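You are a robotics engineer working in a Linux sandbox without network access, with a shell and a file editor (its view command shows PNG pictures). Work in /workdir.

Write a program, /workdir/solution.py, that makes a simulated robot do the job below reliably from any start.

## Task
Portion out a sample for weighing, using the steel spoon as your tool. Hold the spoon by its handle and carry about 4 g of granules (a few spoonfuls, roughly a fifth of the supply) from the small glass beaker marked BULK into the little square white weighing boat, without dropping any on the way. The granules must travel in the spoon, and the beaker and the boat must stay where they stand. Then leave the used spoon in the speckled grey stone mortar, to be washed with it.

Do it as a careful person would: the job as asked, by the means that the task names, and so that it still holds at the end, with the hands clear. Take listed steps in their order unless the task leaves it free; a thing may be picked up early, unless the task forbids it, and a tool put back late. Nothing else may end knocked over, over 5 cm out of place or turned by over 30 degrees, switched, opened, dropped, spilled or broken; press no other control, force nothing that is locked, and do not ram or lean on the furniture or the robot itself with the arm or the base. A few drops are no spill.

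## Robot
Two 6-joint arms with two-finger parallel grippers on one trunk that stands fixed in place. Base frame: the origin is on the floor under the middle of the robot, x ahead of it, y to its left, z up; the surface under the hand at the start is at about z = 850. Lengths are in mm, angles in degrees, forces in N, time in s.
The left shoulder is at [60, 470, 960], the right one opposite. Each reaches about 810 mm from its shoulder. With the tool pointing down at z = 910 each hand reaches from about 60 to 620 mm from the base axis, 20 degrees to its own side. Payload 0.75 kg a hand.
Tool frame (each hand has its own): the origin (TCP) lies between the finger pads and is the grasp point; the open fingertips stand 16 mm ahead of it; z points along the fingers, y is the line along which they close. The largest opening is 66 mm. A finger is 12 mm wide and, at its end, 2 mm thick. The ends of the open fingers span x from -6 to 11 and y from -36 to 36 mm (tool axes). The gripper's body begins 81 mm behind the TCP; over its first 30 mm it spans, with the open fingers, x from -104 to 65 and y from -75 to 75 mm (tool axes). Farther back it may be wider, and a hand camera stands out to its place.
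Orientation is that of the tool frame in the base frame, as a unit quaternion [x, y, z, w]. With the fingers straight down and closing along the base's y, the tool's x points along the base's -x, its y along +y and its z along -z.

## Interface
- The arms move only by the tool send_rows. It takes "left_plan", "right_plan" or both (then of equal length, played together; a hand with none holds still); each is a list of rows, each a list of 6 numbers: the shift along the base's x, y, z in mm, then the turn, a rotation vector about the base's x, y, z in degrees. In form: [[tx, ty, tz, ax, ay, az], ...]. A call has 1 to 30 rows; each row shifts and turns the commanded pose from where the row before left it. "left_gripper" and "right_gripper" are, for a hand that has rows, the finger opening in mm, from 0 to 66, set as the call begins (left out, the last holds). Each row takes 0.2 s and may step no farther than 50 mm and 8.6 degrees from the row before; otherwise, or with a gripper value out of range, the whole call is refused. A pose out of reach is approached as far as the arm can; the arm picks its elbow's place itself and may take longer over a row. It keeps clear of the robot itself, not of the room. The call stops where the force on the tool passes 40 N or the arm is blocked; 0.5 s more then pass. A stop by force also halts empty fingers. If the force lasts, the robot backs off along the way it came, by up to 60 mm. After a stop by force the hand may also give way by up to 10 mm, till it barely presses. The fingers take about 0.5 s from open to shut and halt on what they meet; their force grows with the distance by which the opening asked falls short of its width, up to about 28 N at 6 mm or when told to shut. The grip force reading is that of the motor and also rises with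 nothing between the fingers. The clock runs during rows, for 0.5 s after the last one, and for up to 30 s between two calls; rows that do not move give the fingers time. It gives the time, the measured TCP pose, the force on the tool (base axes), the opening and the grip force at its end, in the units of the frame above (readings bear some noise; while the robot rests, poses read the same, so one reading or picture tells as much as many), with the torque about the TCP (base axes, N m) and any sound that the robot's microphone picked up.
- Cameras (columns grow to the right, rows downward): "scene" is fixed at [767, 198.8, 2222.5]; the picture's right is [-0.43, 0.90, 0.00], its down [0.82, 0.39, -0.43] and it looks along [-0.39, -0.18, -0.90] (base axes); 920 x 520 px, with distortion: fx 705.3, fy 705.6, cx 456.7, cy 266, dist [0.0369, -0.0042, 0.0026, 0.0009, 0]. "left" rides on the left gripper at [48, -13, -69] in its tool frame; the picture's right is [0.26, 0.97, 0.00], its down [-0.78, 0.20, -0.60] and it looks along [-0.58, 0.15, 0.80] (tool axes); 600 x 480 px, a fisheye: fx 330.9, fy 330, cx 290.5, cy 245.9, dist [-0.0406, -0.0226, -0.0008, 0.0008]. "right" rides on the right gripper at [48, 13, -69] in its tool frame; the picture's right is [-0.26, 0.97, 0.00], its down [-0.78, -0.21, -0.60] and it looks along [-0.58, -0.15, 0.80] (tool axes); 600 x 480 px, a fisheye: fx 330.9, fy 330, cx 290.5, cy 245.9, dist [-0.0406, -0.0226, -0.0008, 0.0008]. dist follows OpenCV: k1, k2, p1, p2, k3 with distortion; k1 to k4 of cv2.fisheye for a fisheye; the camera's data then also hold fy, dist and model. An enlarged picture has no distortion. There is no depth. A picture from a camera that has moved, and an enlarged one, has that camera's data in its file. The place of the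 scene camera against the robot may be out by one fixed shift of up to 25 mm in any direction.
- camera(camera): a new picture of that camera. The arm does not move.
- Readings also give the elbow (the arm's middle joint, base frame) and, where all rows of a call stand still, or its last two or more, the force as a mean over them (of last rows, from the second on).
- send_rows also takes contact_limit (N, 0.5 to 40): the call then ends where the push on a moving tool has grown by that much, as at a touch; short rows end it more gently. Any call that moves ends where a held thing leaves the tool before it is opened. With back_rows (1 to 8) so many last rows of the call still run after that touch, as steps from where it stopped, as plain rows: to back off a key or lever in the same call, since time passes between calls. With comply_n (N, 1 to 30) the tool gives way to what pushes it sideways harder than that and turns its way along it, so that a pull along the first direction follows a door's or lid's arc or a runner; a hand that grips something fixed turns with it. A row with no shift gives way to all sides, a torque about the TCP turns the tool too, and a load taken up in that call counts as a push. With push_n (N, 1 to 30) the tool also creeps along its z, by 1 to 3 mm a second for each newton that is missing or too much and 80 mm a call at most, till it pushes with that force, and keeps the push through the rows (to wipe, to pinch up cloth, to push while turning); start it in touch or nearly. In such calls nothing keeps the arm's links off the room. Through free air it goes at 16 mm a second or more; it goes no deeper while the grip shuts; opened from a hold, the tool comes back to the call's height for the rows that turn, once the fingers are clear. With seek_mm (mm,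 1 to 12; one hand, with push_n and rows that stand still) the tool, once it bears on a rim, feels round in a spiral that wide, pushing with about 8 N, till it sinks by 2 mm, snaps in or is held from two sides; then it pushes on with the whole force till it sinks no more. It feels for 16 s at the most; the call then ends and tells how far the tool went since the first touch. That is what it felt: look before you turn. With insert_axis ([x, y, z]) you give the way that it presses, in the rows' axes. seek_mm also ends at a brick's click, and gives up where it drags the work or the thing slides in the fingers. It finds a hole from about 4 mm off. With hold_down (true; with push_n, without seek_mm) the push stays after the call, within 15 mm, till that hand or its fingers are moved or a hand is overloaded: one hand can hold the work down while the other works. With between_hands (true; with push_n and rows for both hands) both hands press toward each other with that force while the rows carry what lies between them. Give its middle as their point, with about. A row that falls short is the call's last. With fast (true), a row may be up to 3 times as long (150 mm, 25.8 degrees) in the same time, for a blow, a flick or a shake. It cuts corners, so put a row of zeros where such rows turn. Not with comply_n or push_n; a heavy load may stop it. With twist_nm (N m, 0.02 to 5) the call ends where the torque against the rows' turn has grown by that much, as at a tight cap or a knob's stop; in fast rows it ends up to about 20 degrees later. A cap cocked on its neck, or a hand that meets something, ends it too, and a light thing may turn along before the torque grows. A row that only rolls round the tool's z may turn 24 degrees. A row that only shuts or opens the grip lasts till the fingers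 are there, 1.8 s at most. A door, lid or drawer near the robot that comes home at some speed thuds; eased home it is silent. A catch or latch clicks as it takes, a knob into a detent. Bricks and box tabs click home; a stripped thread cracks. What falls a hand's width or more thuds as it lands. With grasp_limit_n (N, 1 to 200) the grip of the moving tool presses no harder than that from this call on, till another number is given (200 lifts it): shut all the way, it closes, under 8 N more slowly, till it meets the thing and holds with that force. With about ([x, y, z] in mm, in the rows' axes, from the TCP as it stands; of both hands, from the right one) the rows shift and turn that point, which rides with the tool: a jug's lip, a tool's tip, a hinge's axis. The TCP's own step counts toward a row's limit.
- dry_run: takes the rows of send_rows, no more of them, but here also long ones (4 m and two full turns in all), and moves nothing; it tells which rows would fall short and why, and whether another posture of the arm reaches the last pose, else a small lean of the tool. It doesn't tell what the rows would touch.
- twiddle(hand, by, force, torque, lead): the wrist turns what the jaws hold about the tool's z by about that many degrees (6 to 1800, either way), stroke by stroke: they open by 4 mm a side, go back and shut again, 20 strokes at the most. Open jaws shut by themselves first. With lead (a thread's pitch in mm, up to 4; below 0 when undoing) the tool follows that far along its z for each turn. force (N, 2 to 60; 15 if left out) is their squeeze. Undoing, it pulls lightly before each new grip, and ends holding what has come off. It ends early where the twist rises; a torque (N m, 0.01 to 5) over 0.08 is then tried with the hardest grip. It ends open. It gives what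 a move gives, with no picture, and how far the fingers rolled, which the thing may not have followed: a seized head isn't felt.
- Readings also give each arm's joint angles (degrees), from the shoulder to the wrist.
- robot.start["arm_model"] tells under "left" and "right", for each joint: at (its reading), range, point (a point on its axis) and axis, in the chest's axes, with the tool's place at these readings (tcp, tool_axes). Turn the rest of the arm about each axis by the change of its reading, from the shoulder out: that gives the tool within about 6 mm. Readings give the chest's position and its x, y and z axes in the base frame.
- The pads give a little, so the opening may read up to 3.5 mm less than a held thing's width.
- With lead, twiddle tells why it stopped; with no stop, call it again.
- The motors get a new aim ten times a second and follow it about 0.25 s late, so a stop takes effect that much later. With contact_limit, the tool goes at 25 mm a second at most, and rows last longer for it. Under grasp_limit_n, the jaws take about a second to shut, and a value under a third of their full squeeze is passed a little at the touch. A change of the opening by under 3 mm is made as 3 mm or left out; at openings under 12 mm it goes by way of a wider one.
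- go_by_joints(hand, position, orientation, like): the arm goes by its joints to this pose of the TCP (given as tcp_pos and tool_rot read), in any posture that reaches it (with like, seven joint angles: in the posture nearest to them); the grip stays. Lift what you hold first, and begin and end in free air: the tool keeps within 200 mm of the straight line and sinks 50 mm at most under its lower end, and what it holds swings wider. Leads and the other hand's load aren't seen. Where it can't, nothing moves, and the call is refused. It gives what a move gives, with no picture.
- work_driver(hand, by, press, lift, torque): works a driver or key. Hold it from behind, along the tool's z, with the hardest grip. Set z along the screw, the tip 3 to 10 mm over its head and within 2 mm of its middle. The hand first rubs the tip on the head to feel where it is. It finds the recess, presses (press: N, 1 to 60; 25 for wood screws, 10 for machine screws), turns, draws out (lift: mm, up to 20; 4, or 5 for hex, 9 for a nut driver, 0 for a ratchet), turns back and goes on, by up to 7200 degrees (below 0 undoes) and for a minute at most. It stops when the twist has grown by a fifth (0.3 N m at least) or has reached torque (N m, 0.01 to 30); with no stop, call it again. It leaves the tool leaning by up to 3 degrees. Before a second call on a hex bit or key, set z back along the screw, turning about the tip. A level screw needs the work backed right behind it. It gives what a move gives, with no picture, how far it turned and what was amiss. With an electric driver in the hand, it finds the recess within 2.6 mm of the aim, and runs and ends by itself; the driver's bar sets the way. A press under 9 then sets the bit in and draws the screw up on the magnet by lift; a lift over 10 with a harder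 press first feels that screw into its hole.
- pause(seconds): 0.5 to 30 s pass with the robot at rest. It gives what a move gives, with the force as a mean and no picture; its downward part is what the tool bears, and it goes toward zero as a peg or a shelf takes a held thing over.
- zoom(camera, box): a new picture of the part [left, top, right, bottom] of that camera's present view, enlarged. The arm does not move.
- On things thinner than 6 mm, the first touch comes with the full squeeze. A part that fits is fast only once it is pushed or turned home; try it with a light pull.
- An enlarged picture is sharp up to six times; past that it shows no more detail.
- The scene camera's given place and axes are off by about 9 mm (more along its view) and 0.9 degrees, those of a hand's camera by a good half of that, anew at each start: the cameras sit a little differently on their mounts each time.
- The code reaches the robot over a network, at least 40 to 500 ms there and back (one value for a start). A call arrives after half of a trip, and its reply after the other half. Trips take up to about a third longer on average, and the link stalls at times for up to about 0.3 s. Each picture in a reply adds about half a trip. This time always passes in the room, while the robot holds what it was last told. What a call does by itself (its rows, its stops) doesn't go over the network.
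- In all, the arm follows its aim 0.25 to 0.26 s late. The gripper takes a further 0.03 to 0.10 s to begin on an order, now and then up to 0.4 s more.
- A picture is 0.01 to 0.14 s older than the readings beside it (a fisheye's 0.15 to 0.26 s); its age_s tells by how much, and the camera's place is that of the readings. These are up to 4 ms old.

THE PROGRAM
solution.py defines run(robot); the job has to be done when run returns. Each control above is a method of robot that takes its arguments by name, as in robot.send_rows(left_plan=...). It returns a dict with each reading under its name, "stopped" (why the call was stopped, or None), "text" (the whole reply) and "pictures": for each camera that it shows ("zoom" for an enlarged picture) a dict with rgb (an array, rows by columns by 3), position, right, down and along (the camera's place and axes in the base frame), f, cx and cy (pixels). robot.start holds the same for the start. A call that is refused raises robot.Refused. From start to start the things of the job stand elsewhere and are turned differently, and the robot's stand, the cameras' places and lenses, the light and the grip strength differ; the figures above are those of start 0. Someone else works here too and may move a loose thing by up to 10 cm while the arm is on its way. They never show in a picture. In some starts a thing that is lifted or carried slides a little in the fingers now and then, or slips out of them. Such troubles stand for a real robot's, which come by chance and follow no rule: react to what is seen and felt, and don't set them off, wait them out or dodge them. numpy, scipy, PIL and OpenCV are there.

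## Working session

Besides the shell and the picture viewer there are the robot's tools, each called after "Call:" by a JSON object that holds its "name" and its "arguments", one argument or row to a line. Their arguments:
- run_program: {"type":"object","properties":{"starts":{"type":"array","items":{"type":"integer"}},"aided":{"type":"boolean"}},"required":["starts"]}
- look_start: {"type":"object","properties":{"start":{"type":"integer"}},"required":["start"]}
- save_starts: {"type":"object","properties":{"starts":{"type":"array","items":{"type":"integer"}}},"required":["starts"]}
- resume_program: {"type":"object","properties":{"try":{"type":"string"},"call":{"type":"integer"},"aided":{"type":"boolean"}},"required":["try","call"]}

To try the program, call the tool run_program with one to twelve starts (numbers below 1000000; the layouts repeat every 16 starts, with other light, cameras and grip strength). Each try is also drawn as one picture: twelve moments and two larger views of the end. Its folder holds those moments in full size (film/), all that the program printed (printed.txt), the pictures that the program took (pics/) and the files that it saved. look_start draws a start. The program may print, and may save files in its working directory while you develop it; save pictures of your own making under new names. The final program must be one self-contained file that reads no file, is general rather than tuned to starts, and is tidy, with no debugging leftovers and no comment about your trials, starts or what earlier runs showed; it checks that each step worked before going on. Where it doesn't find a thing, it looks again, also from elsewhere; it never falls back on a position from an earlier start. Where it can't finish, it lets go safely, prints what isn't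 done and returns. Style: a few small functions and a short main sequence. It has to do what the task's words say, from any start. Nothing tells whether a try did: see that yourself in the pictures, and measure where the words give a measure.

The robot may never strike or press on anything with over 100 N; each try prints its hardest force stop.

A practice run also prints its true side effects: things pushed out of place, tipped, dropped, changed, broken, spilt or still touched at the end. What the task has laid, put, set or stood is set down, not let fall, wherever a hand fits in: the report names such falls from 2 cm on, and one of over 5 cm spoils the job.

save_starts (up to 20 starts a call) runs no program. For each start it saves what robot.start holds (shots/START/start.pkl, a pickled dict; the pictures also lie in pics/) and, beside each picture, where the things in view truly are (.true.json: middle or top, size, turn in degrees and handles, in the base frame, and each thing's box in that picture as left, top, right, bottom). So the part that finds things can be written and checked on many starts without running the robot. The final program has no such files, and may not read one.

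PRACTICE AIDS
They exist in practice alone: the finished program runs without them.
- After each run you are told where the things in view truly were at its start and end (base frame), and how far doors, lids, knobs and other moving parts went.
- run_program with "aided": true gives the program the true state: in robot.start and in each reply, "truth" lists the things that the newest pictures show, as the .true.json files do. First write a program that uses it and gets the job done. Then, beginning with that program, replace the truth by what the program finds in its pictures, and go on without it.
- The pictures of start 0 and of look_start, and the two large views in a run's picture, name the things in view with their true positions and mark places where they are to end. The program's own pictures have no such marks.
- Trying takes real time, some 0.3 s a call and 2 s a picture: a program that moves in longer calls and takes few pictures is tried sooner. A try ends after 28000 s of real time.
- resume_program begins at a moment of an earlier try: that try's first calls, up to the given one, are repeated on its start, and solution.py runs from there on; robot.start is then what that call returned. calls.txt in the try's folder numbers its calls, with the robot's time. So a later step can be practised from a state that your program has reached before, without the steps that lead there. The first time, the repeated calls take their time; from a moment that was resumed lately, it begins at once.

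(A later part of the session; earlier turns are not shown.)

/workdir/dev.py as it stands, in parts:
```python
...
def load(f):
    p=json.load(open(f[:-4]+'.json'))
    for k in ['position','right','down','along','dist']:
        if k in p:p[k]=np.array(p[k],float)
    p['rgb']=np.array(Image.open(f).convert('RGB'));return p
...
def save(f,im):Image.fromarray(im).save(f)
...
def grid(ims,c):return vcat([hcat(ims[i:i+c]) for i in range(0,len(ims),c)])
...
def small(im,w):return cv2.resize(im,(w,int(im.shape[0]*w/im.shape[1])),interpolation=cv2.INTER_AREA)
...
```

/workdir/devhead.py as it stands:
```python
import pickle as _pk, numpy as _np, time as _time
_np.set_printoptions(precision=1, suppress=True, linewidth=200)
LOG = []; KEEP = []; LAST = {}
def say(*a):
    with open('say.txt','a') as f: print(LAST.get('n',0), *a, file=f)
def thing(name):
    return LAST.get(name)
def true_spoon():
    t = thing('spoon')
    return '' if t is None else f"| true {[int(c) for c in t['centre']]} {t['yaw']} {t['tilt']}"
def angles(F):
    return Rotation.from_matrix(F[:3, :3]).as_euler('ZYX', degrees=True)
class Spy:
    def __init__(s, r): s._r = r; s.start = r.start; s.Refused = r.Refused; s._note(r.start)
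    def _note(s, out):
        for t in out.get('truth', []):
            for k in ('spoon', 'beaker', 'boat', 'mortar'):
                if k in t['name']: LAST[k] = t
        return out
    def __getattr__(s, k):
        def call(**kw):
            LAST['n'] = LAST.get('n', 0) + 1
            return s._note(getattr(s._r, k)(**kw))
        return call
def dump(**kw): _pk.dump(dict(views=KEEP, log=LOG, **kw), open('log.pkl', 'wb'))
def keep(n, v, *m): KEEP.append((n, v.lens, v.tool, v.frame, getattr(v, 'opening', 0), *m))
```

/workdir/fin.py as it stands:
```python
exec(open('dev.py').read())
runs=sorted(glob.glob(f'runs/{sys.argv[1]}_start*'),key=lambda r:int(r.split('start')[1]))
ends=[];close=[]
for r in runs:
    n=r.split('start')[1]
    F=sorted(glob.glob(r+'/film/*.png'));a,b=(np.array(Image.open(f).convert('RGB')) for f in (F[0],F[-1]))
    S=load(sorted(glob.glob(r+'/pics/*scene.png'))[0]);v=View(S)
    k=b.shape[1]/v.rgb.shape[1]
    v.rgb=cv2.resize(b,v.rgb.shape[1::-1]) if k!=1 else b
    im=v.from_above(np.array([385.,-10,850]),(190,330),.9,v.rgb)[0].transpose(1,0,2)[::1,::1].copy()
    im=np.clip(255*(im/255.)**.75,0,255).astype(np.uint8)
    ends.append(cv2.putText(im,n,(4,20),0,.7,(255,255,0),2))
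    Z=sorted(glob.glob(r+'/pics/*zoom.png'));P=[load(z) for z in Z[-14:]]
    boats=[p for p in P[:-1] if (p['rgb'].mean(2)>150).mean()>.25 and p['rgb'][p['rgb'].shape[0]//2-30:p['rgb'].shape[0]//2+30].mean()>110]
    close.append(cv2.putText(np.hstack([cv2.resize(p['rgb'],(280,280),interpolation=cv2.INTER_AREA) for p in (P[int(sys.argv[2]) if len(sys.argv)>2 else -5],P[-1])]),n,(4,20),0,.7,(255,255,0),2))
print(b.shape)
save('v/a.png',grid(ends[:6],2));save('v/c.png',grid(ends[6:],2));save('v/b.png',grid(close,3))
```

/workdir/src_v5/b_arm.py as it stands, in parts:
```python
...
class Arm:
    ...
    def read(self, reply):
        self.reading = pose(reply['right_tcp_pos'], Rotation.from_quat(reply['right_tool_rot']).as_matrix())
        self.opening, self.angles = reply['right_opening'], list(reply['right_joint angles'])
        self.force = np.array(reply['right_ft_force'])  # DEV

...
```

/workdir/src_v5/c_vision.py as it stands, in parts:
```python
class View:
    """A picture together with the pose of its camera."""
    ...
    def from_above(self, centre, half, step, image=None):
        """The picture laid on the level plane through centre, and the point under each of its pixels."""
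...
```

Call:
{"name": "run_program", "arguments": {
  "starts": [240,241,242,243,244,245,246,247,248,249,250,255]
}}

```text
start 240: the program ran to its end; ended at 549 s after 268 calls; force stops 0; side effects: none; picture: runs/085_start240/film.png
truly, at the start (base frame, mm): sampling spoon middle [358.0, -390.0, 857.0], turned 176.0 degrees; beaker middle [429.0, -215.0, 886.0], turned -27.0 degrees; weighing boat middle [374.0, -35.0, 858.0], turned 178.0 degrees; mortar middle [368.0, 181.0, 895.0], turned -114.0 degrees; granulate jar cap middle [548.0, -500.0, 927.0], turned -96.0 degrees; granulate jar middle [548.0, -500.0, 891.0], turned -96.0 degrees
truly, at the end (base frame, mm): sampling spoon middle [392.0, 150.0, 928.0], turned 130.0 degrees; beaker middle [425.0, -213.0, 886.0], turned -31.0 degrees; weighing boat middle [374.0, -35.0, 858.0], turned 178.0 degrees; mortar middle [368.0, 181.0, 895.0], turned -114.0 degrees; bench towel middle [371.0, 698.0, 851.0], its own corners [[250.0, 849.0, 852.0], [258.0, 551.0, 852.0], [482.0, 552.0, 851.0], [473.0, 849.0, 851.0]], 100% lying open; granulate jar cap middle [548.0, -500.0, 927.0], turned -96.0 degrees; blister pouch middle [578.0, 520.0, 854.0], turned -96.0 degrees; blister pouch middle [578.0, 630.0, 854.0], turned -91.0 degrees; granulate jar middle [548.0, -500.0, 891.0], turned -96.0 degrees; release card middle [518.0, -720.0, 851.0], turned -86.0 degrees; blister pouch middle [578.0, 740.0, 854.0], turned -86.0 degrees
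truly, parts that move: prep bench fourth drawer slides from 0 (shut) to 380 (open) mm: 0 at the start, 0 to 0 on the way, 0 at the end; prep bench third top drawer slides from 0 (shut) to 380 (open) mm: 0 at the start, 0 to 0 on the way, 0 at the end
the boat holds about 0.0 g
the boat holds about 0.8 g
the boat holds about 2.1 g
the boat holds about 2.4 g
the boat holds about 2.8 g
the boat holds about 3.4 g
the boat holds about 3.7 g

start 241: the program ran to its end; ended at 534 s after 246 calls; force stops 0; side effects: none; picture: runs/085_start241/film.png
truly, at the start (base frame, mm): sampling spoon middle [345.0, -227.0, 857.0], turned -76.0 degrees; beaker middle [406.0, -67.0, 886.0], turned -26.0 degrees; weighing boat middle [291.0, 24.0, 858.0], turned -179.0 degrees; mortar middle [310.0, 231.0, 895.0], turned -164.0 degrees; granulate jar cap middle [548.0, -400.0, 927.0], turned -96.0 degrees
truly, at the end (base frame, mm): sampling spoon middle [341.0, 207.0, 928.0], turned 142.0 degrees; beaker middle [399.0, -62.0, 886.0], turned -21.0 degrees; weighing boat middle [291.0, 24.0, 858.0], turned -179.0 degrees; mortar middle [310.0, 231.0, 895.0], turned -164.0 degrees; bench towel middle [371.0, 798.0, 851.0], its own corners [[250.0, 949.0, 852.0], [258.0, 651.0, 852.0], [482.0, 652.0, 851.0], [473.0, 949.0, 851.0]], 100% lying open; blister pouch middle [578.0, 620.0, 854.0], turned -96.0 degrees; granulate jar cap middle [548.0, -400.0, 927.0], turned -96.0 degrees; release card middle [518.0, -620.0, 851.0], turned -86.0 degrees; granulate jar middle [548.0, -400.0, 891.0], turned -96.0 degrees; blister pouch middle [578.0, 730.0, 854.0], turned -91.0 degrees
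truly, parts that move: prep bench fourth drawer slides from 0 (shut) to 380 (open) mm: 0 at the start, 0 to 0 on the way, 0 at the end
the boat holds about 0.0 g
portion: the spoon is not in the beaker
the boat holds about 0.0 g
the boat holds about 1.3 g
the boat holds about 2.2 g
the boat holds about 3.0 g
the boat holds about 3.1 g
the boat holds about 4.2 g

start 242: the program ran to its end; ended at 528 s after 239 calls; force stops 0; side effects: none; picture: runs/085_start242/film.png
truly, at the start (base frame, mm): sampling spoon middle [407.0, -250.0, 857.0], turned -123.0 degrees; beaker middle [244.0, -156.0, 886.0], turned -32.0 degrees; weighing boat middle [387.0, -2.0, 858.0], turned 160.0 degrees; mortar middle [267.0, 246.0, 895.0], turned -171.0 degrees; granulate jar cap middle [498.0, -450.0, 927.0], turned -96.0 degrees
truly, at the end (base frame, mm): sampling spoon middle [291.0, 220.0, 926.0], turned 127.0 degrees; beaker middle [244.0, -154.0, 886.0], turned -33.0 degrees; weighing boat middle [387.0, -2.0, 858.0], turned 160.0 degrees; mortar middle [267.0, 246.0, 895.0], turned -171.0 degrees; granulate jar cap middle [498.0, -450.0, 927.0], turned -96.0 degrees; bench towel middle [321.0, 748.0, 851.0], its own corners [[200.0, 899.0, 852.0], [209.0, 601.0, 852.0], [432.0, 602.0, 851.0], [424.0, 898.0, 851.0]], 100% lying open; blister pouch middle [529.0, 570.0, 854.0], turned -96.0 degrees; granulate jar middle [498.0, -450.0, 891.0], turned -96.0 degrees; blister pouch middle [529.0, 680.0, 854.0], turned -91.0 degrees; release card middle [468.0, -670.0, 851.0], turned -86.0 degrees; blister pouch middle [529.0, 790.0, 854.0], turned -86.0 degrees
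truly, parts that move: prep bench fourth drawer slides from 0 (shut) to 380 (open) mm: 0 at the start, 0 to 0 on the way, 0 at the end
the boat holds about 0.0 g
the boat holds about 1.7 g
the boat holds about 2.4 g
the boat holds about 3.3 g
the boat holds about 3.3 g
the boat holds about 4.5 g

start 243: the program ran to its end; ended at 533 s after 224 calls; force stops 0; side effects: none; picture: runs/085_start243/film.png
truly, at the start (base frame, mm): sampling spoon middle [282.0, -270.0, 857.0], turned 113.0 degrees; beaker middle [294.0, -87.0, 886.0], turned -141.0 degrees; weighing boat middle [404.0, 27.0, 858.0], turned -18.0 degrees; mortar middle [413.0, 256.0, 895.0], turned -80.0 degrees; granulate jar cap middle [548.0, -350.0, 927.0], turned -96.0 degrees; granulate jar middle [548.0, -350.0, 891.0], turned -96.0 degrees
truly, at the end (base frame, mm): sampling spoon middle [376.0, 239.0, 932.0], turned 28.0 degrees; beaker middle [291.0, -81.0, 886.0], turned -136.0 degrees; weighing boat middle [404.0, 27.0, 858.0], turned -18.0 degrees; mortar middle [413.0, 256.0, 895.0], turned -80.0 degrees; marker pen middle [418.0, -770.0, 859.0], turned -60.0 degrees; release card middle [518.0, -570.0, 851.0], turned -86.0 degrees; blister pouch middle [578.0, 670.0, 854.0], turned -96.0 degrees; bench towel middle [371.0, 848.0, 851.0], its own corners [[250.0, 999.0, 852.0], [258.0, 701.0, 852.0], [482.0, 702.0, 851.0], [473.0, 999.0, 851.0]], 100% lying open; granulate jar cap middle [548.0, -350.0, 927.0], turned -96.0 degrees; granulate jar middle [548.0, -350.0, 891.0], turned -96.0 degrees
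truly, parts that move: prep bench fourth drawer slides from 0 (shut) to 380 (open) mm: 0 at the start, 0 to 0 on the way, 0 at the end
the boat holds about 0.0 g
the boat holds about 1.0 g
the boat holds about 2.0 g
the boat holds about 3.0 g
the boat holds about 3.4 g
the boat holds about 4.6 g

start 244: the program ran to its end; ended at 550 s after 229 calls; force stops 0; side effects: none; picture: runs/085_start244/film.png
truly, at the start (base frame, mm): sampling spoon middle [353.0, -270.0, 857.0], turned -110.0 degrees; beaker middle [398.0, -120.0, 886.0], turned 49.0 degrees; weighing boat middle [431.0, 67.0, 858.0], turned 102.0 degrees; mortar middle [353.0, 249.0, 895.0], turned 60.0 degrees; granulate jar cap middle [548.0, -350.0, 927.0], turned -96.0 degrees; granulate jar middle [548.0, -350.0, 891.0], turned -96.0 degrees
truly, at the end (base frame, mm): sampling spoon middle [366.0, 210.0, 929.0], turned 106.0 degrees; beaker middle [397.0, -116.0, 886.0], turned 49.0 degrees; weighing boat middle [431.0, 67.0, 858.0], turned 102.0 degrees; mortar middle [353.0, 249.0, 895.0], turned 60.0 degrees; marker pen middle [418.0, -770.0, 859.0], turned -60.0 degrees; release card middle [518.0, -570.0, 851.0], turned -86.0 degrees; blister pouch middle [578.0, 670.0, 854.0], turned -96.0 degrees; bench towel middle [371.0, 848.0, 851.0], its own corners [[250.0, 999.0, 852.0], [258.0, 701.0, 852.0], [482.0, 702.0, 851.0], [473.0, 999.0, 851.0]], 100% lying open; granulate jar cap middle [548.0, -350.0, 927.0], turned -96.0 degrees; granulate jar middle [548.0, -350.0, 891.0], turned -96.0 degrees; blister pouch middle [578.0, 780.0, 854.0], turned -91.0 degrees
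truly, parts that move: prep bench fourth drawer slides from 0 (shut) to 380 (open) mm: 0 at the start, 0 to 0 on the way, 0 at the end
the boat holds about 0.0 g
the boat holds about 1.8 g
the boat holds about 2.5 g
the boat holds about 3.1 g
the boat holds about 3.9 g

start 245: the program ran to its end; ended at 501 s after 234 calls; force stops 0; side effects: none; picture: runs/085_start245/film.png
truly, at the start (base frame, mm): sampling spoon middle [394.0, -388.0, 857.0], turned -53.0 degrees; beaker middle [455.0, -244.0, 886.0], turned -120.0 degrees; weighing boat middle [342.0, -161.0, 858.0], turned -73.0 degrees; mortar middle [428.0, 158.0, 895.0], turned 131.0 degrees; blister pouch middle [579.0, 520.0, 854.0], turned -96.0 degrees; granulate jar cap middle [548.0, -500.0, 927.0], turned -96.0 degrees; bench towel middle [371.0, 698.0, 851.0], its own corners [[250.0, 849.0, 852.0], [259.0, 551.0, 852.0], [482.0, 552.0, 851.0], [474.0, 848.0, 851.0]], 100% lying open; blister pouch middle [579.0, 630.0, 854.0], turned -91.0 degrees; granulate jar middle [548.0, -500.0, 891.0], turned -96.0 degrees
truly, at the end (base frame, mm): sampling spoon middle [403.0, 157.0, 922.0], turned 12.0 degrees; beaker middle [461.0, -249.0, 886.0], turned -120.0 degrees; weighing boat middle [342.0, -161.0, 858.0], turned -73.0 degrees; mortar middle [428.0, 158.0, 895.0], turned 131.0 degrees; bench towel middle [371.0, 698.0, 851.0], its own corners [[250.0, 849.0, 852.0], [259.0, 551.0, 852.0], [482.0, 552.0, 851.0], [474.0, 848.0, 851.0]], 100% lying open; granulate jar cap middle [548.0, -500.0, 927.0], turned -96.0 degrees; blister pouch middle [579.0, 520.0, 854.0], turned -96.0 degrees; granulate jar middle [548.0, -500.0, 891.0], turned -96.0 degrees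; blister pouch middle [579.0, 630.0, 854.0], turned -91.0 degrees; release card middle [518.0, -720.0, 851.0], turned -86.0 degrees
the boat holds about 0.0 g
the boat holds about 1.4 g
the boat holds about 2.5 g
the boat holds about 3.6 g
the boat holds about 3.5 g
the boat holds about 4.4 g

start 246: the program ran to its end; ended at 498 s after 250 calls; force stops 0; side effects: none; picture: runs/085_start246/film.png
truly, at the start (base frame, mm): sampling spoon middle [323.0, -188.0, 857.0], turned -88.0 degrees; beaker middle [430.0, -141.0, 886.0], turned -179.0 degrees; weighing boat middle [341.0, -57.0, 858.0], turned 114.0 degrees; mortar middle [375.0, 126.0, 895.0], turned 1.0 degrees; granulate jar cap middle [548.0, -450.0, 927.0], turned -96.0 degrees; granulate jar middle [548.0, -450.0, 891.0], turned -96.0 degrees
truly, at the end (base frame, mm): sampling spoon middle [393.0, 112.0, 921.0], turned 134.0 degrees; beaker middle [427.0, -136.0, 886.0], turned -179.0 degrees; weighing boat middle [341.0, -57.0, 858.0], turned 114.0 degrees; mortar middle [375.0, 126.0, 895.0], turned 1.0 degrees; bench towel middle [371.0, 748.0, 851.0], its own corners [[250.0, 899.0, 852.0], [258.0, 601.0, 852.0], [482.0, 602.0, 851.0], [473.0, 899.0, 851.0]], 100% lying open; granulate jar cap middle [548.0, -450.0, 927.0], turned -96.0 degrees; blister pouch middle [578.0, 570.0, 854.0], turned -96.0 degrees; granulate jar middle [548.0, -450.0, 891.0], turned -96.0 degrees; release card middle [518.0, -670.0, 851.0], turned -86.0 degrees
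truly, parts that move: prep bench fourth drawer slides from 0 (shut) to 380 (open) mm: 0 at the start, 0 to 0 on the way, 0 at the end
the boat holds about 0.0 g
the boat holds about 1.4 g
the boat holds about 2.6 g
the boat holds about 3.1 g
the boat holds about 3.3 g
the boat holds about 3.7 g

start 247: the program ran to its end; ended at 453 s after 218 calls; force stops 0; side effects: none; picture: runs/085_start247/film.png
truly, at the start (base frame, mm): sampling spoon middle [278.0, -333.0, 857.0], turned -6.0 degrees; beaker middle [393.0, -137.0, 886.0], turned -102.0 degrees; weighing boat middle [242.0, -46.0, 858.0], turned -128.0 degrees; mortar middle [261.0, 124.0, 895.0], turned 8.0 degrees; granulate jar cap middle [498.0, -400.0, 927.0], turned -96.0 degrees; granulate jar middle [498.0, -400.0, 891.0], turned -96.0 degrees; blister pouch middle [529.0, 620.0, 854.0], turned -96.0 degrees; release card middle [468.0, -620.0, 851.0], turned -86.0 degrees; rubber stamp middle [618.0, -570.0, 889.0], turned -90.0 degrees; blister pouch middle [529.0, 730.0, 854.0], turned -91.0 degrees; test sieve middle [678.0, -353.0, 867.0], turned -90.0 degrees; test sieve middle [678.0, -223.0, 867.0], turned -90.0 degrees; bench towel middle [321.0, 798.0, 851.0], its own corners [[200.0, 949.0, 852.0], [209.0, 651.0, 852.0], [432.0, 652.0, 851.0], [424.0, 948.0, 851.0]], 100% lying open; foam stopper middle [718.0, 620.0, 869.0]; pestle middle [698.0, 277.0, 869.0], turned -80.0 degrees
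truly, at the end (base frame, mm): sampling spoon middle [278.0, 104.0, 922.0], turned 123.0 degrees; beaker middle [392.0, -135.0, 886.0], turned -103.0 degrees; weighing boat middle [242.0, -46.0, 858.0], turned -128.0 degrees; mortar middle [261.0, 124.0, 895.0], turned 8.0 degrees; granulate jar cap middle [498.0, -400.0, 927.0], turned -96.0 degrees; blister pouch middle [529.0, 620.0, 854.0], turned -96.0 degrees; release card middle [468.0, -620.0, 851.0], turned -86.0 degrees; bench towel middle [321.0, 798.0, 851.0], its own corners [[200.0, 949.0, 852.0], [209.0, 651.0, 852.0], [432.0, 652.0, 851.0], [424.0, 948.0, 851.0]], 100% lying open; granulate jar middle [498.0, -400.0, 891.0], turned -96.0 degrees; blister pouch middle [529.0, 730.0, 854.0], turned -91.0 degrees; rubber stamp middle [618.0, -570.0, 889.0], turned -90.0 degrees; blister pouch middle [529.0, 840.0, 854.0], turned -86.0 degrees
truly, parts that move: prep bench fourth drawer slides from 0 (shut) to 380 (open) mm: 0 at the start, 0 to 0 on the way, 0 at the end; prep bench third top drawer slides from 0 (shut) to 380 (open) mm: 0 at the start, 0 to 0 on the way, 0 at the end; prep bench fifth drawer slides from 0 (shut) to 380 (open) mm: 0 at the start, 0 to 0 on the way, 0 at the end
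the boat holds about 0.0 g
the boat holds about 1.0 g
the boat holds about 1.9 g
the boat holds about 3.0 g
the boat holds about 4.0 g

start 248: the program ran to its end; ended at 582 s after 270 calls; force stops 0; side effects: none; picture: runs/085_start248/film.png
truly, at the start (base frame, mm): sampling spoon middle [341.0, -200.0, 857.0], turned 107.0 degrees; beaker middle [447.0, -77.0, 886.0], turned -154.0 degrees; weighing boat middle [321.0, 52.0, 858.0], turned -70.0 degrees; mortar middle [323.0, 266.0, 895.0], turned 101.0 degrees; granulate jar cap middle [548.0, -400.0, 927.0], turned -96.0 degrees
truly, at the end (base frame, mm): sampling spoon middle [311.0, 248.0, 918.0], turned 64.0 degrees; beaker middle [444.0, -75.0, 886.0], turned -155.0 degrees; weighing boat middle [321.0, 52.0, 858.0], turned -70.0 degrees; mortar middle [323.0, 266.0, 895.0], turned 101.0 degrees; bench towel middle [371.0, 798.0, 851.0], its own corners [[250.0, 949.0, 852.0], [258.0, 651.0, 852.0], [482.0, 652.0, 851.0], [473.0, 949.0, 851.0]], 100% lying open; blister pouch middle [578.0, 620.0, 854.0], turned -96.0 degrees; granulate jar cap middle [548.0, -400.0, 927.0], turned -96.0 degrees; release card middle [518.0, -620.0, 851.0], turned -86.0 degrees; granulate jar middle [548.0, -400.0, 891.0], turned -96.0 degrees
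truly, parts that move: prep bench fourth drawer slides from 0 (shut) to 380 (open) mm: 0 at the start, 0 to 0 on the way, 0 at the end
the boat holds about 0.0 g
the boat holds about 1.7 g
the boat holds about 2.3 g
the boat holds about 2.8 g
the boat holds about 3.0 g
the boat holds about 3.1 g
the boat holds about 4.0 g

start 249: the program ran to its end; ended at 603 s after 265 calls; force stops 0; side effects: none; picture: runs/085_start249/film.png
truly, at the start (base frame, mm): sampling spoon middle [476.0, -339.0, 857.0], turned 146.0 degrees; beaker middle [440.0, -68.0, 886.0], turned -62.0 degrees; weighing boat middle [284.0, -41.0, 858.0], turned 152.0 degrees; mortar middle [325.0, 215.0, 895.0], turned -122.0 degrees; granulate jar cap middle [548.0, -450.0, 927.0], turned -96.0 degrees; granulate jar middle [548.0, -450.0, 891.0], turned -96.0 degrees
truly, at the end (base frame, mm): sampling spoon middle [340.0, 178.0, 928.0], turned 105.0 degrees; beaker middle [434.0, -64.0, 886.0], turned -64.0 degrees; weighing boat middle [284.0, -41.0, 858.0], turned 152.0 degrees; mortar middle [325.0, 215.0, 895.0], turned -122.0 degrees; bench towel middle [371.0, 748.0, 851.0], its own corners [[250.0, 899.0, 852.0], [258.0, 601.0, 852.0], [482.0, 602.0, 851.0], [473.0, 899.0, 851.0]], 100% lying open; granulate jar cap middle [548.0, -450.0, 927.0], turned -96.0 degrees; blister pouch middle [578.0, 570.0, 854.0], turned -96.0 degrees; blister pouch middle [578.0, 680.0, 854.0], turned -91.0 degrees; release card middle [518.0, -670.0, 851.0], turned -86.0 degrees; granulate jar middle [548.0, -450.0, 891.0], turned -96.0 degrees; blister pouch middle [578.0, 790.0, 854.0], turned -86.0 degrees; marker pen middle [418.0, -870.0, 859.0], turned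 -60.0 degrees
truly, parts that move: prep bench fourth drawer slides from 0 (shut) to 380 (open) mm: 0 at the start, 0 to 0 on the way, 0 at the end; prep bench third top drawer slides from 0 (shut) to 380 (open) mm: 0 at the start, 0 to 0 on the way, 0 at the end
the boat holds about 0.0 g
the boat holds about 1.4 g
the boat holds about 2.6 g
the boat holds about 2.8 g
the boat holds about 3.2 g
the boat holds about 4.1 g

start 250: the program ran to its end; ended at 486 s after 227 calls; force stops 0; side effects: none; picture: runs/085_start250/film.png
truly, at the start (base frame, mm): sampling spoon middle [373.0, -271.0, 857.0], turned 117.0 degrees; beaker middle [320.0, -94.0, 886.0], turned 47.0 degrees; weighing boat middle [420.0, -50.0, 858.0], turned -59.0 degrees; mortar middle [440.0, 225.0, 895.0], turned -55.0 degrees; granulate jar cap middle [548.0, -450.0, 927.0], turned -96.0 degrees; granulate jar middle [548.0, -450.0, 891.0], turned -96.0 degrees
truly, at the end (base frame, mm): sampling spoon middle [442.0, 192.0, 925.0], turned 90.0 degrees; beaker middle [316.0, -87.0, 886.0], turned 48.0 degrees; weighing boat middle [420.0, -50.0, 858.0], turned -59.0 degrees; mortar middle [440.0, 225.0, 895.0], turned -55.0 degrees; bench towel middle [371.0, 748.0, 851.0], its own corners [[250.0, 899.0, 852.0], [259.0, 601.0, 852.0], [482.0, 602.0, 851.0], [474.0, 898.0, 851.0]], 100% lying open; granulate jar cap middle [548.0, -450.0, 927.0], turned -96.0 degrees; blister pouch middle [579.0, 570.0, 854.0], turned -96.0 degrees; granulate jar middle [548.0, -450.0, 891.0], turned -96.0 degrees; blister pouch middle [579.0, 680.0, 854.0], turned -91.0 degrees; release card middle [518.0, -670.0, 851.0], turned -86.0 degrees; blister pouch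 middle [579.0, 790.0, 854.0], turned -86.0 degrees
the boat holds about 0.0 g
the boat holds about 1.4 g
the boat holds about 2.5 g
the boat holds about 3.3 g
the boat holds about 3.6 g
the boat holds about 4.3 g

start 255: the program ran to its end; ended at 441 s after 219 calls; force stops 0; side effects: none; picture: runs/085_start255/film.png
truly, at the start (base frame, mm): sampling spoon middle [351.0, -250.0, 857.0], turned -100.0 degrees; beaker middle [365.0, -127.0, 886.0], turned 75.0 degrees; weighing boat middle [481.0, 36.0, 858.0], turned 80.0 degrees; mortar middle [374.0, 175.0, 895.0], turned 99.0 degrees; granulate jar cap middle [598.0, -450.0, 927.0], turned -96.0 degrees
truly, at the end (base frame, mm): sampling spoon middle [397.0, 164.0, 922.0], turned 138.0 degrees; beaker middle [363.0, -118.0, 886.0], turned 76.0 degrees; weighing boat middle [481.0, 36.0, 858.0], turned 80.0 degrees; mortar middle [374.0, 175.0, 895.0], turned 99.0 degrees; bench towel middle [421.0, 748.0, 851.0], its own corners [[300.0, 899.0, 852.0], [309.0, 601.0, 852.0], [532.0, 602.0, 851.0], [524.0, 898.0, 851.0]], 100% lying open; granulate jar cap middle [598.0, -450.0, 927.0], turned -96.0 degrees; blister pouch middle [629.0, 570.0, 854.0], turned -96.0 degrees; granulate jar middle [598.0, -450.0, 891.0], turned -96.0 degrees; release card middle [568.0, -670.0, 851.0], turned -86.0 degrees
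truly, parts that move: prep bench fourth drawer slides from 0 (shut) to 380 (open) mm: 0 at the start, 0 to 0 on the way, 0 at the end; prep bench third top drawer slides from 0 (shut) to 380 (open) mm: 0 at the start, 0 to 0 on the way, 0 at the end; prep bench fifth drawer slides from 0 (shut) to 380 (open) mm: 0 at the start, 0 to 0 on the way, 0 at the end
the boat holds about 0.0 g
the boat holds about 1.4 g
the boat holds about 2.7 g
the boat holds about 3.2 g
the boat holds about 4.0 g
```

```bash
cd /workdir && python fin2.py 085 && python fin.py 085; cat fin2.py fin4.py
```

```text
(400, 640, 3)
exec(open('dev.py').read())
runs=sorted([r for p in sys.argv[1:] for r in glob.glob(f'runs/{p}*')],key=lambda r:int(r.split('start')[1]))
out=[]
for r in runs:
    n=r.split('start')[1]
    F=sorted(glob.glob(r+'/film/*.png'));I=np.array([np.array(Image.open(f).convert('RGB')).astype(np.float32).mean(2) for f in F])
    S=load(sorted(glob.glob(r+'/pics/*scene.png'))[0]);v=View(S)
    h=round(640*v.rgb.shape[0]/v.rgb.shape[1]);t=(400-h)//2
    d=(I[-1]-np.median(I[:5],0))[t:t+h]
    d=cv2.resize(d,v.rgb.shape[1::-1],interpolation=cv2.INTER_CUBIC)
    im=v.from_above(np.array([385.,-10,850]),(190,330),1.2,d)[0].T
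    im=np.ascontiguousarray(np.dstack([np.clip(70+(im-np.median(im))*5,0,255).astype(np.uint8)]*3))
    out.append(cv2.putText(im,n,(4,20),0,.7,(255,255,0),2))
save('v/a.png',grid(out,3))
exec(open('dev.py').read())
def boat_pics(r):
    out=[]
    for f in sorted(glob.glob(r+'/pics/*zoom.png')):
        p=load(f)
        if p['position'][2]>1500:continue
        g=cv2.GaussianBlur(p['rgb'].mean(2).astype(np.float32),(0,0),1);m=(g>max(105,np.median(g)*1.6 if np.median(g)<80 else 105)).astype(np.uint8)
        m=cv2.morphologyEx(m,cv2.MORPH_CLOSE,disc(15));m=cv2.morphologyEx(m,cv2.MORPH_OPEN,disc(41))
        C=cv2.findContours(m,cv2.RETR_EXTERNAL,cv2.CHAIN_APPROX_SIMPLE)[0]
        for c in C:
            (_, (w,h), _)=cv2.minAreaRect(c);A=cv2.contourArea(c)
            if A>.2*m.size and A>.88*w*h and .75<w/h<1.33:out.append((os.path.basename(f)[:3],p,c))
    return out
if __name__=='__main__':
  runs=sorted([r for p in sys.argv[1:] for r in glob.glob(f'runs/{p}*')],key=lambda r:int(r.split('start')[1]));ims=[]
  for r in runs:
    B=boat_pics(r)
    for n,p,c in (B[-3:] if len(runs)>1 else B):
        im=np.clip(255*(p['rgb']/255.)**.7,0,255).astype(np.uint8)
        ims.append(cv2.putText(cv2.resize(im,(180,180),interpolation=cv2.INTER_AREA),r.split('start')[1]+' '+n,(2,12),0,.45,(255,255,0)))
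  save('v/a.png',grid(ims,9))
```

View /workdir/v/a.png

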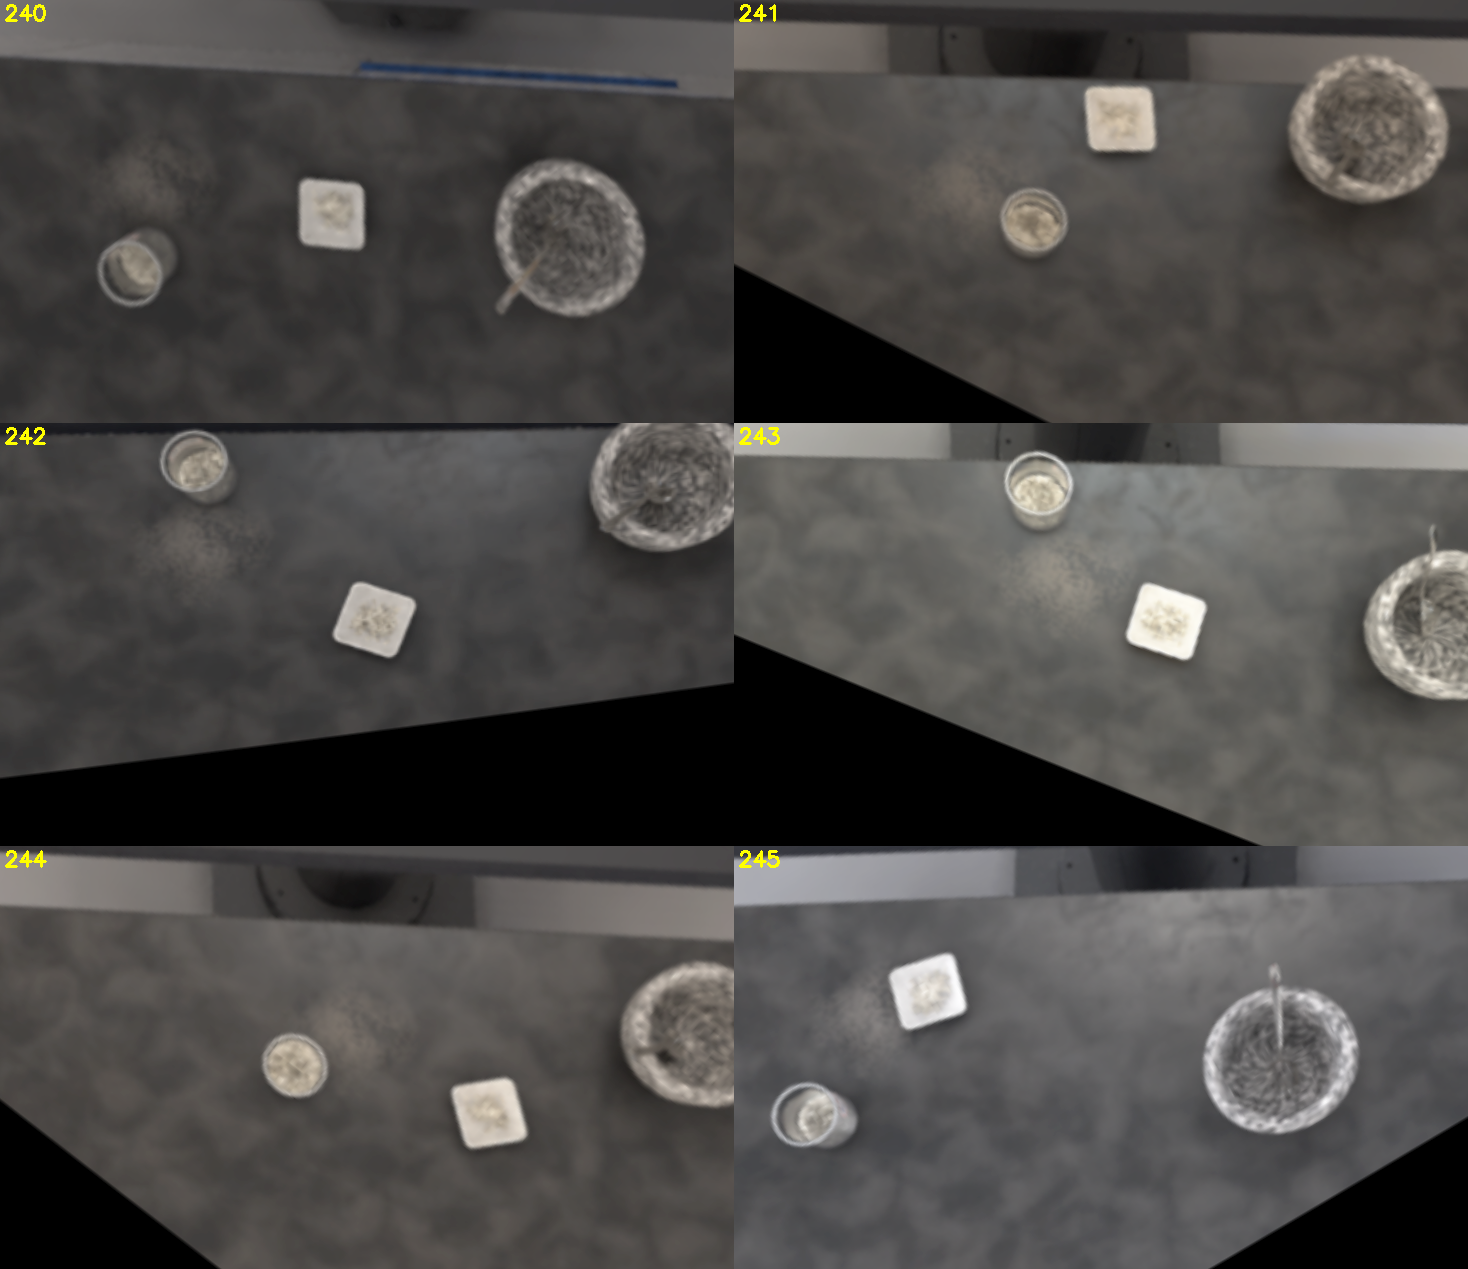

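View /workdir/v/b.png

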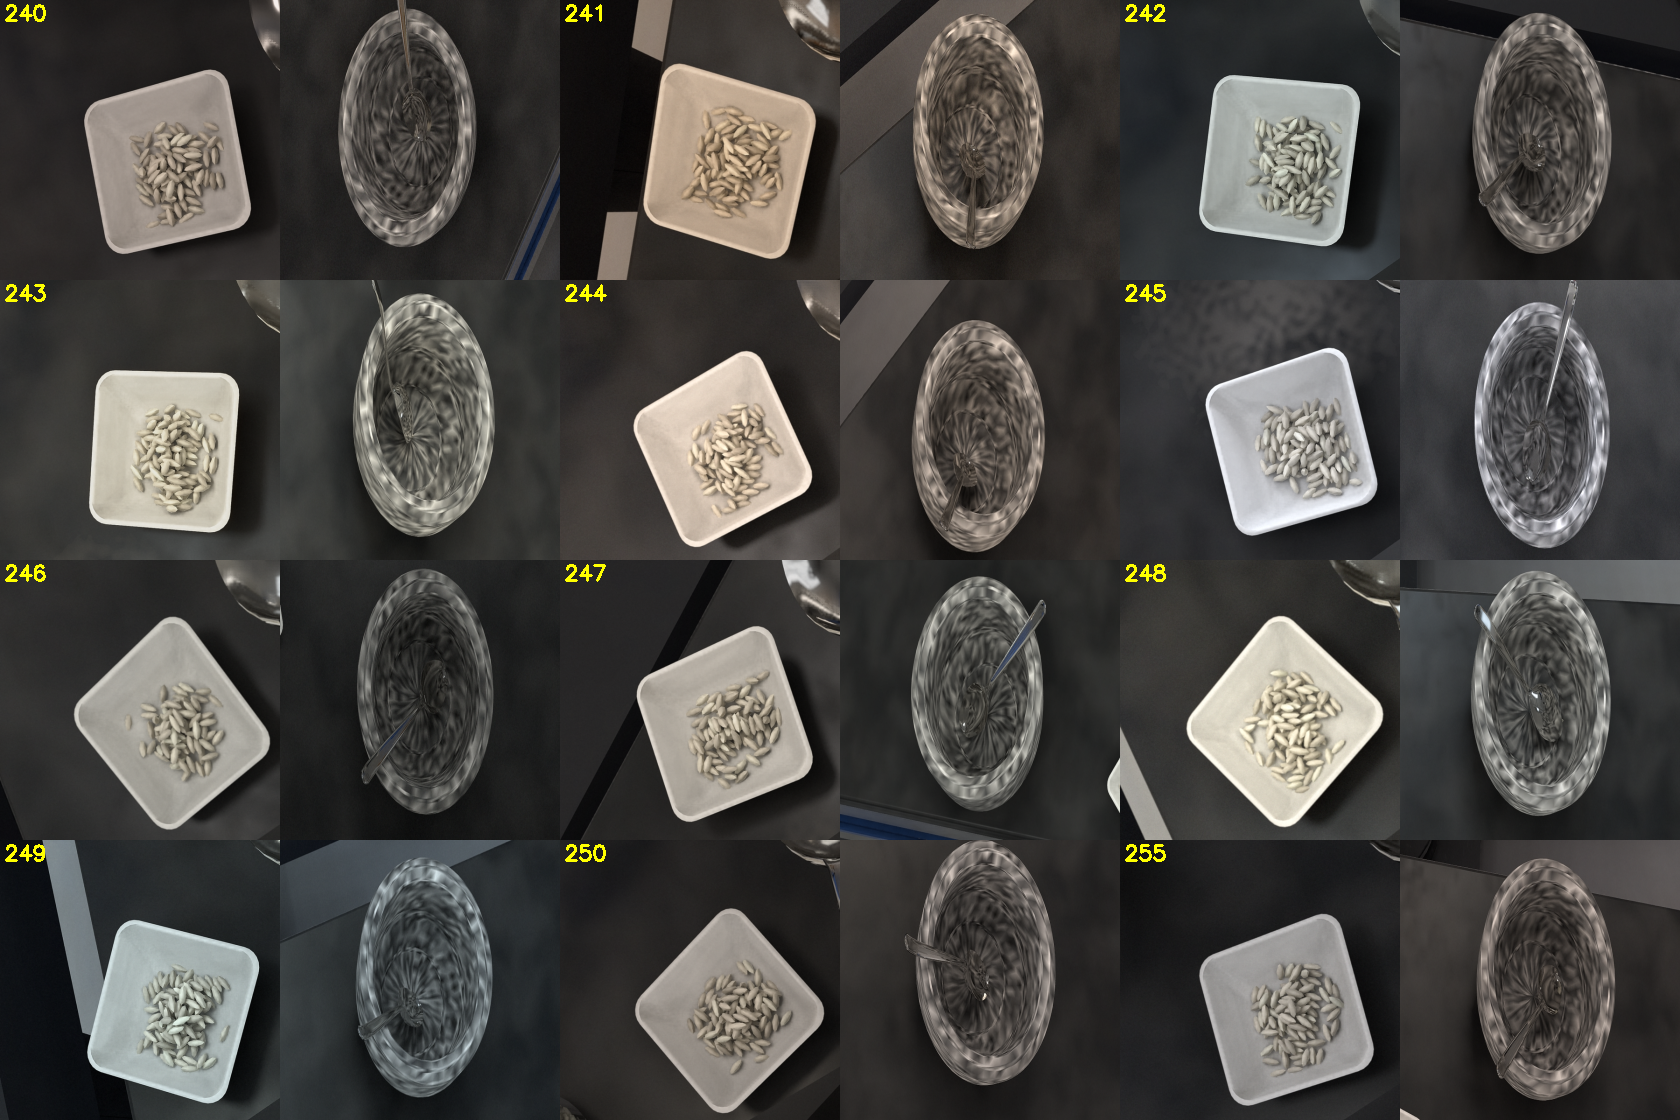

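```bash
cd /workdir && python fin4.py 085 && cp v/a.png v/c.png && python fin2.py 085
```

```text
(no output)
```

View /workdir/v/a.png

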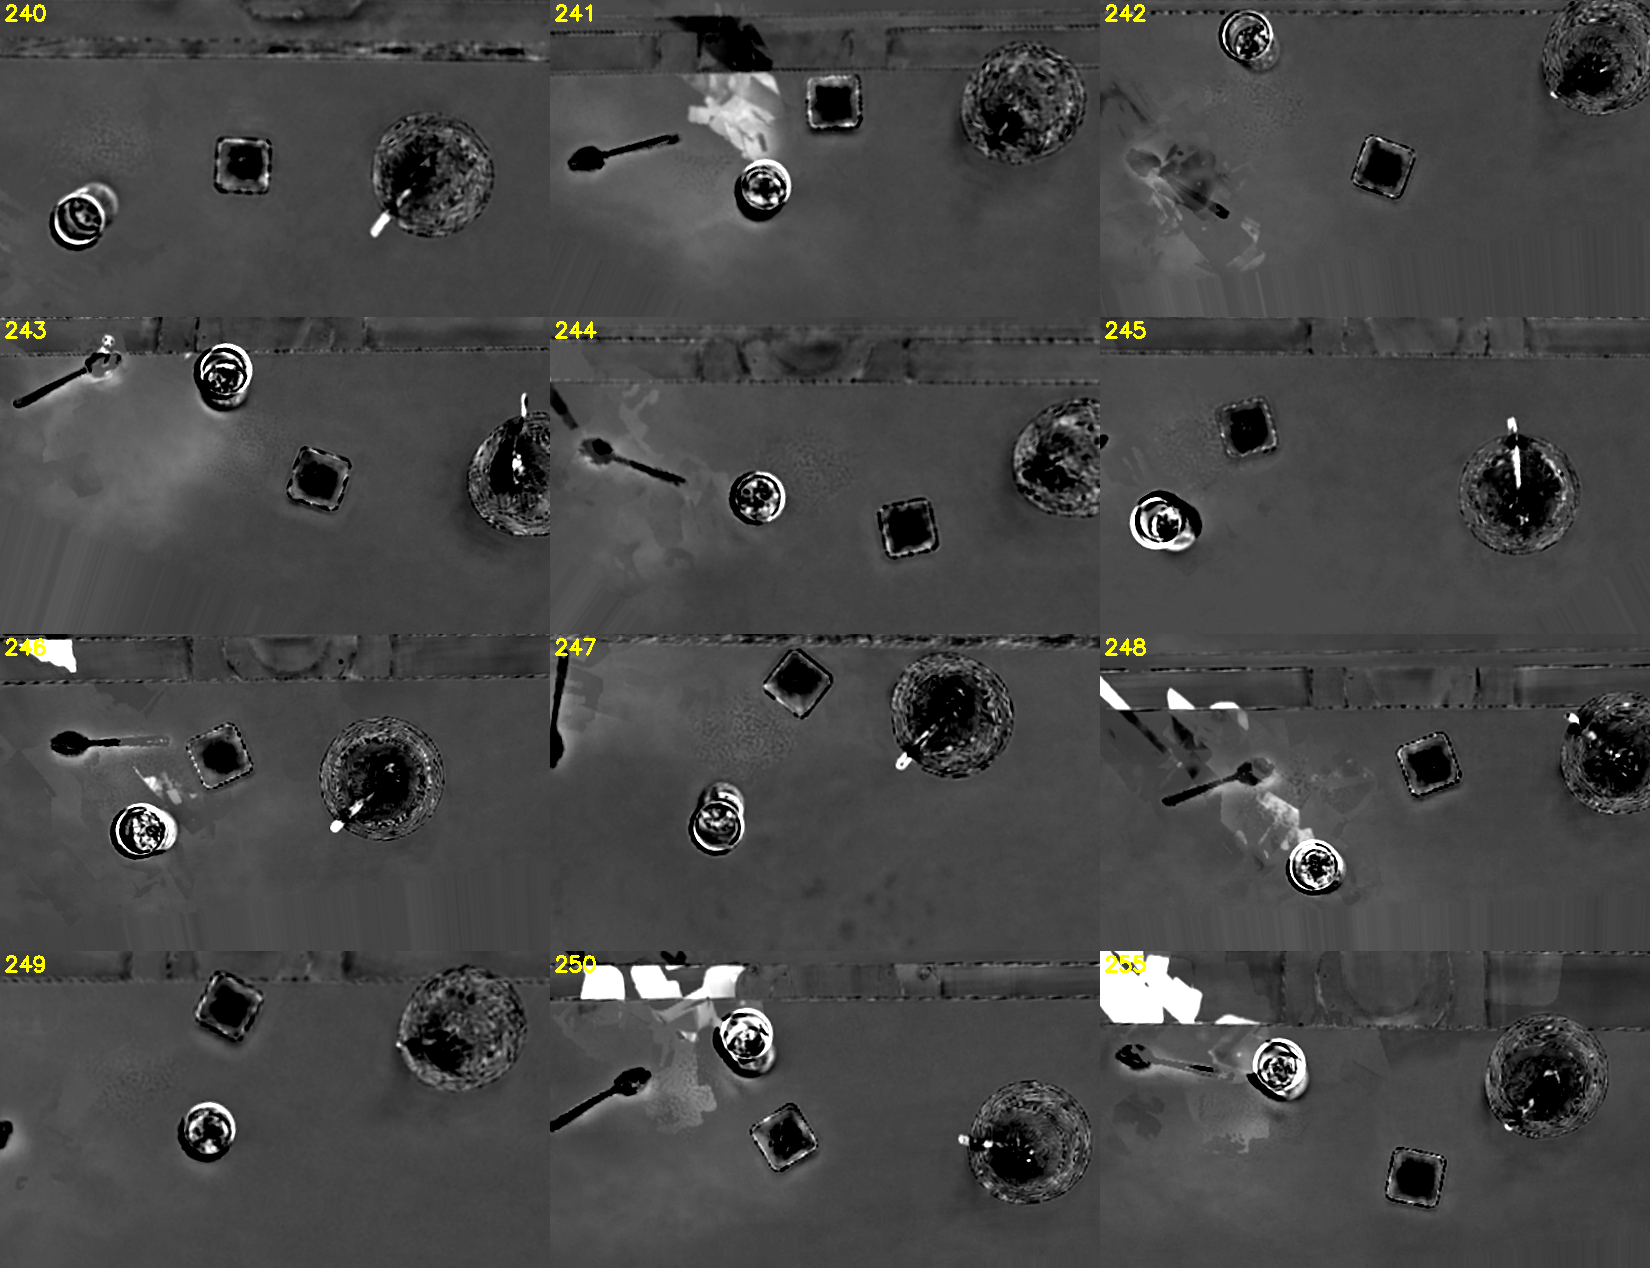

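View /workdir/v/c.png

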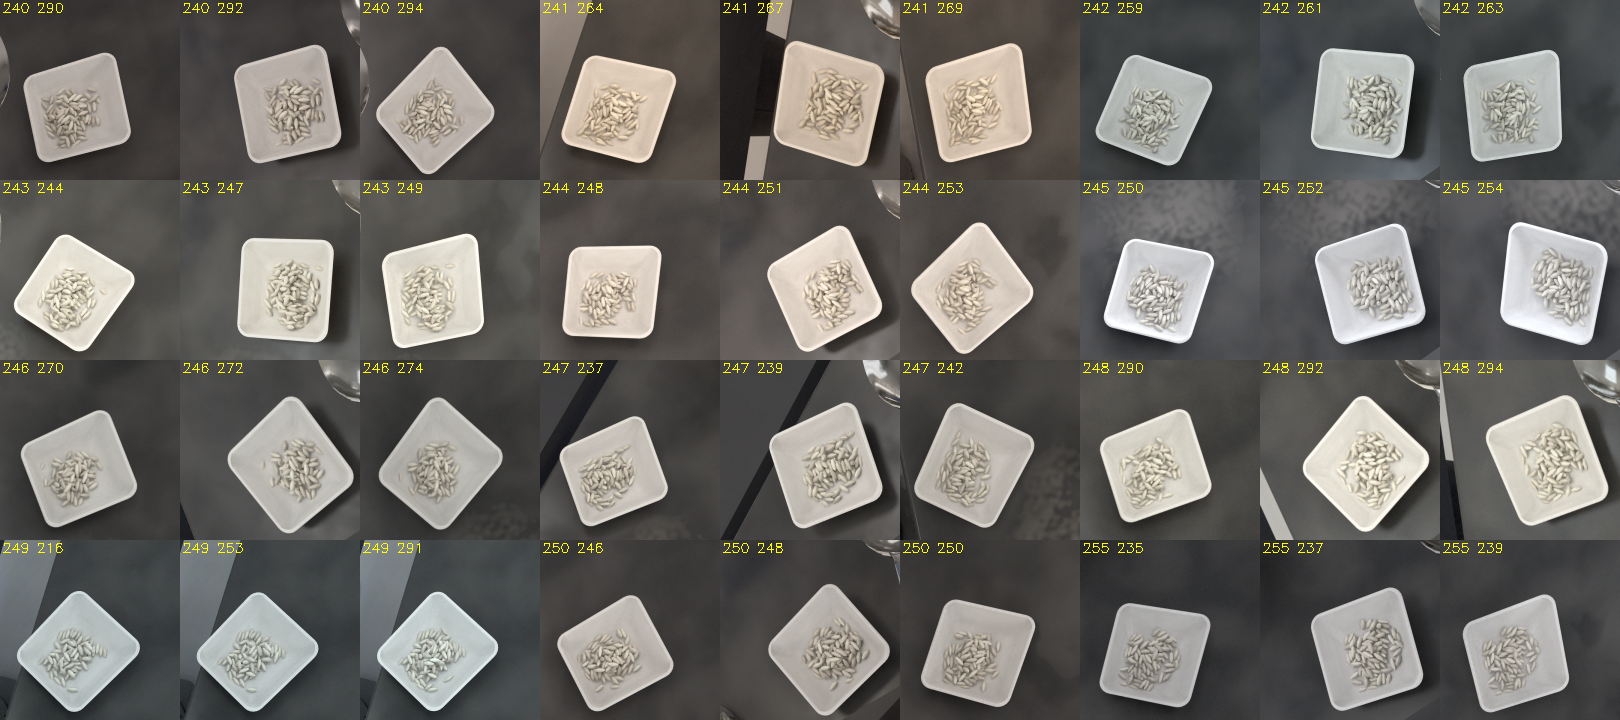

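```bash
cd /workdir && cat > t30.py <<'E'
exec(open('dev.py').read())
out=[]
for n,c in ((241,(380,-100)),(243,(320,-130)),(246,(390,-120)),(248,(400,-120)),(250,(330,-130)),(255,(370,-130))):
    r=glob.glob(f'runs/085_start{n}')[0]
    F=sorted(glob.glob(r+'/film/*.png'))[-1];I=np.array(Image.open(F).convert('RGB'))
    v=View(load(sorted(glob.glob(r+'/pics/*scene.png'))[0]))
    h=round(640*v.rgb.shape[0]/v.rgb.shape[1]);t=(400-h)//2
    d=cv2.resize(I[t:t+h],v.rgb.shape[1::-1],interpolation=cv2.INTER_CUBIC)
    im=np.ascontiguousarray(v.from_above(np.array([*c,850.]),(130,160),.7,d)[0].transpose(1,0,2))
    out.append(cv2.putText(im,str(n),(4,20),0,.7,(255,255,0),2))
save('v/a.png',grid(out,3))
ims=[]
for n in (241,):
    Z=sorted(glob.glob(f'runs/085_start{n}/pics/*zoom.png'))
    for z in Z[4:16]:ims.append(cv2.putText(small(load(z)['rgb'],280)[:280],os.path.basename(z)[:3],(2,14),0,.5,(255,255,0)))
save('v/b.png',grid(ims,6))
E
python t30.py
```

```text
(no output)
```

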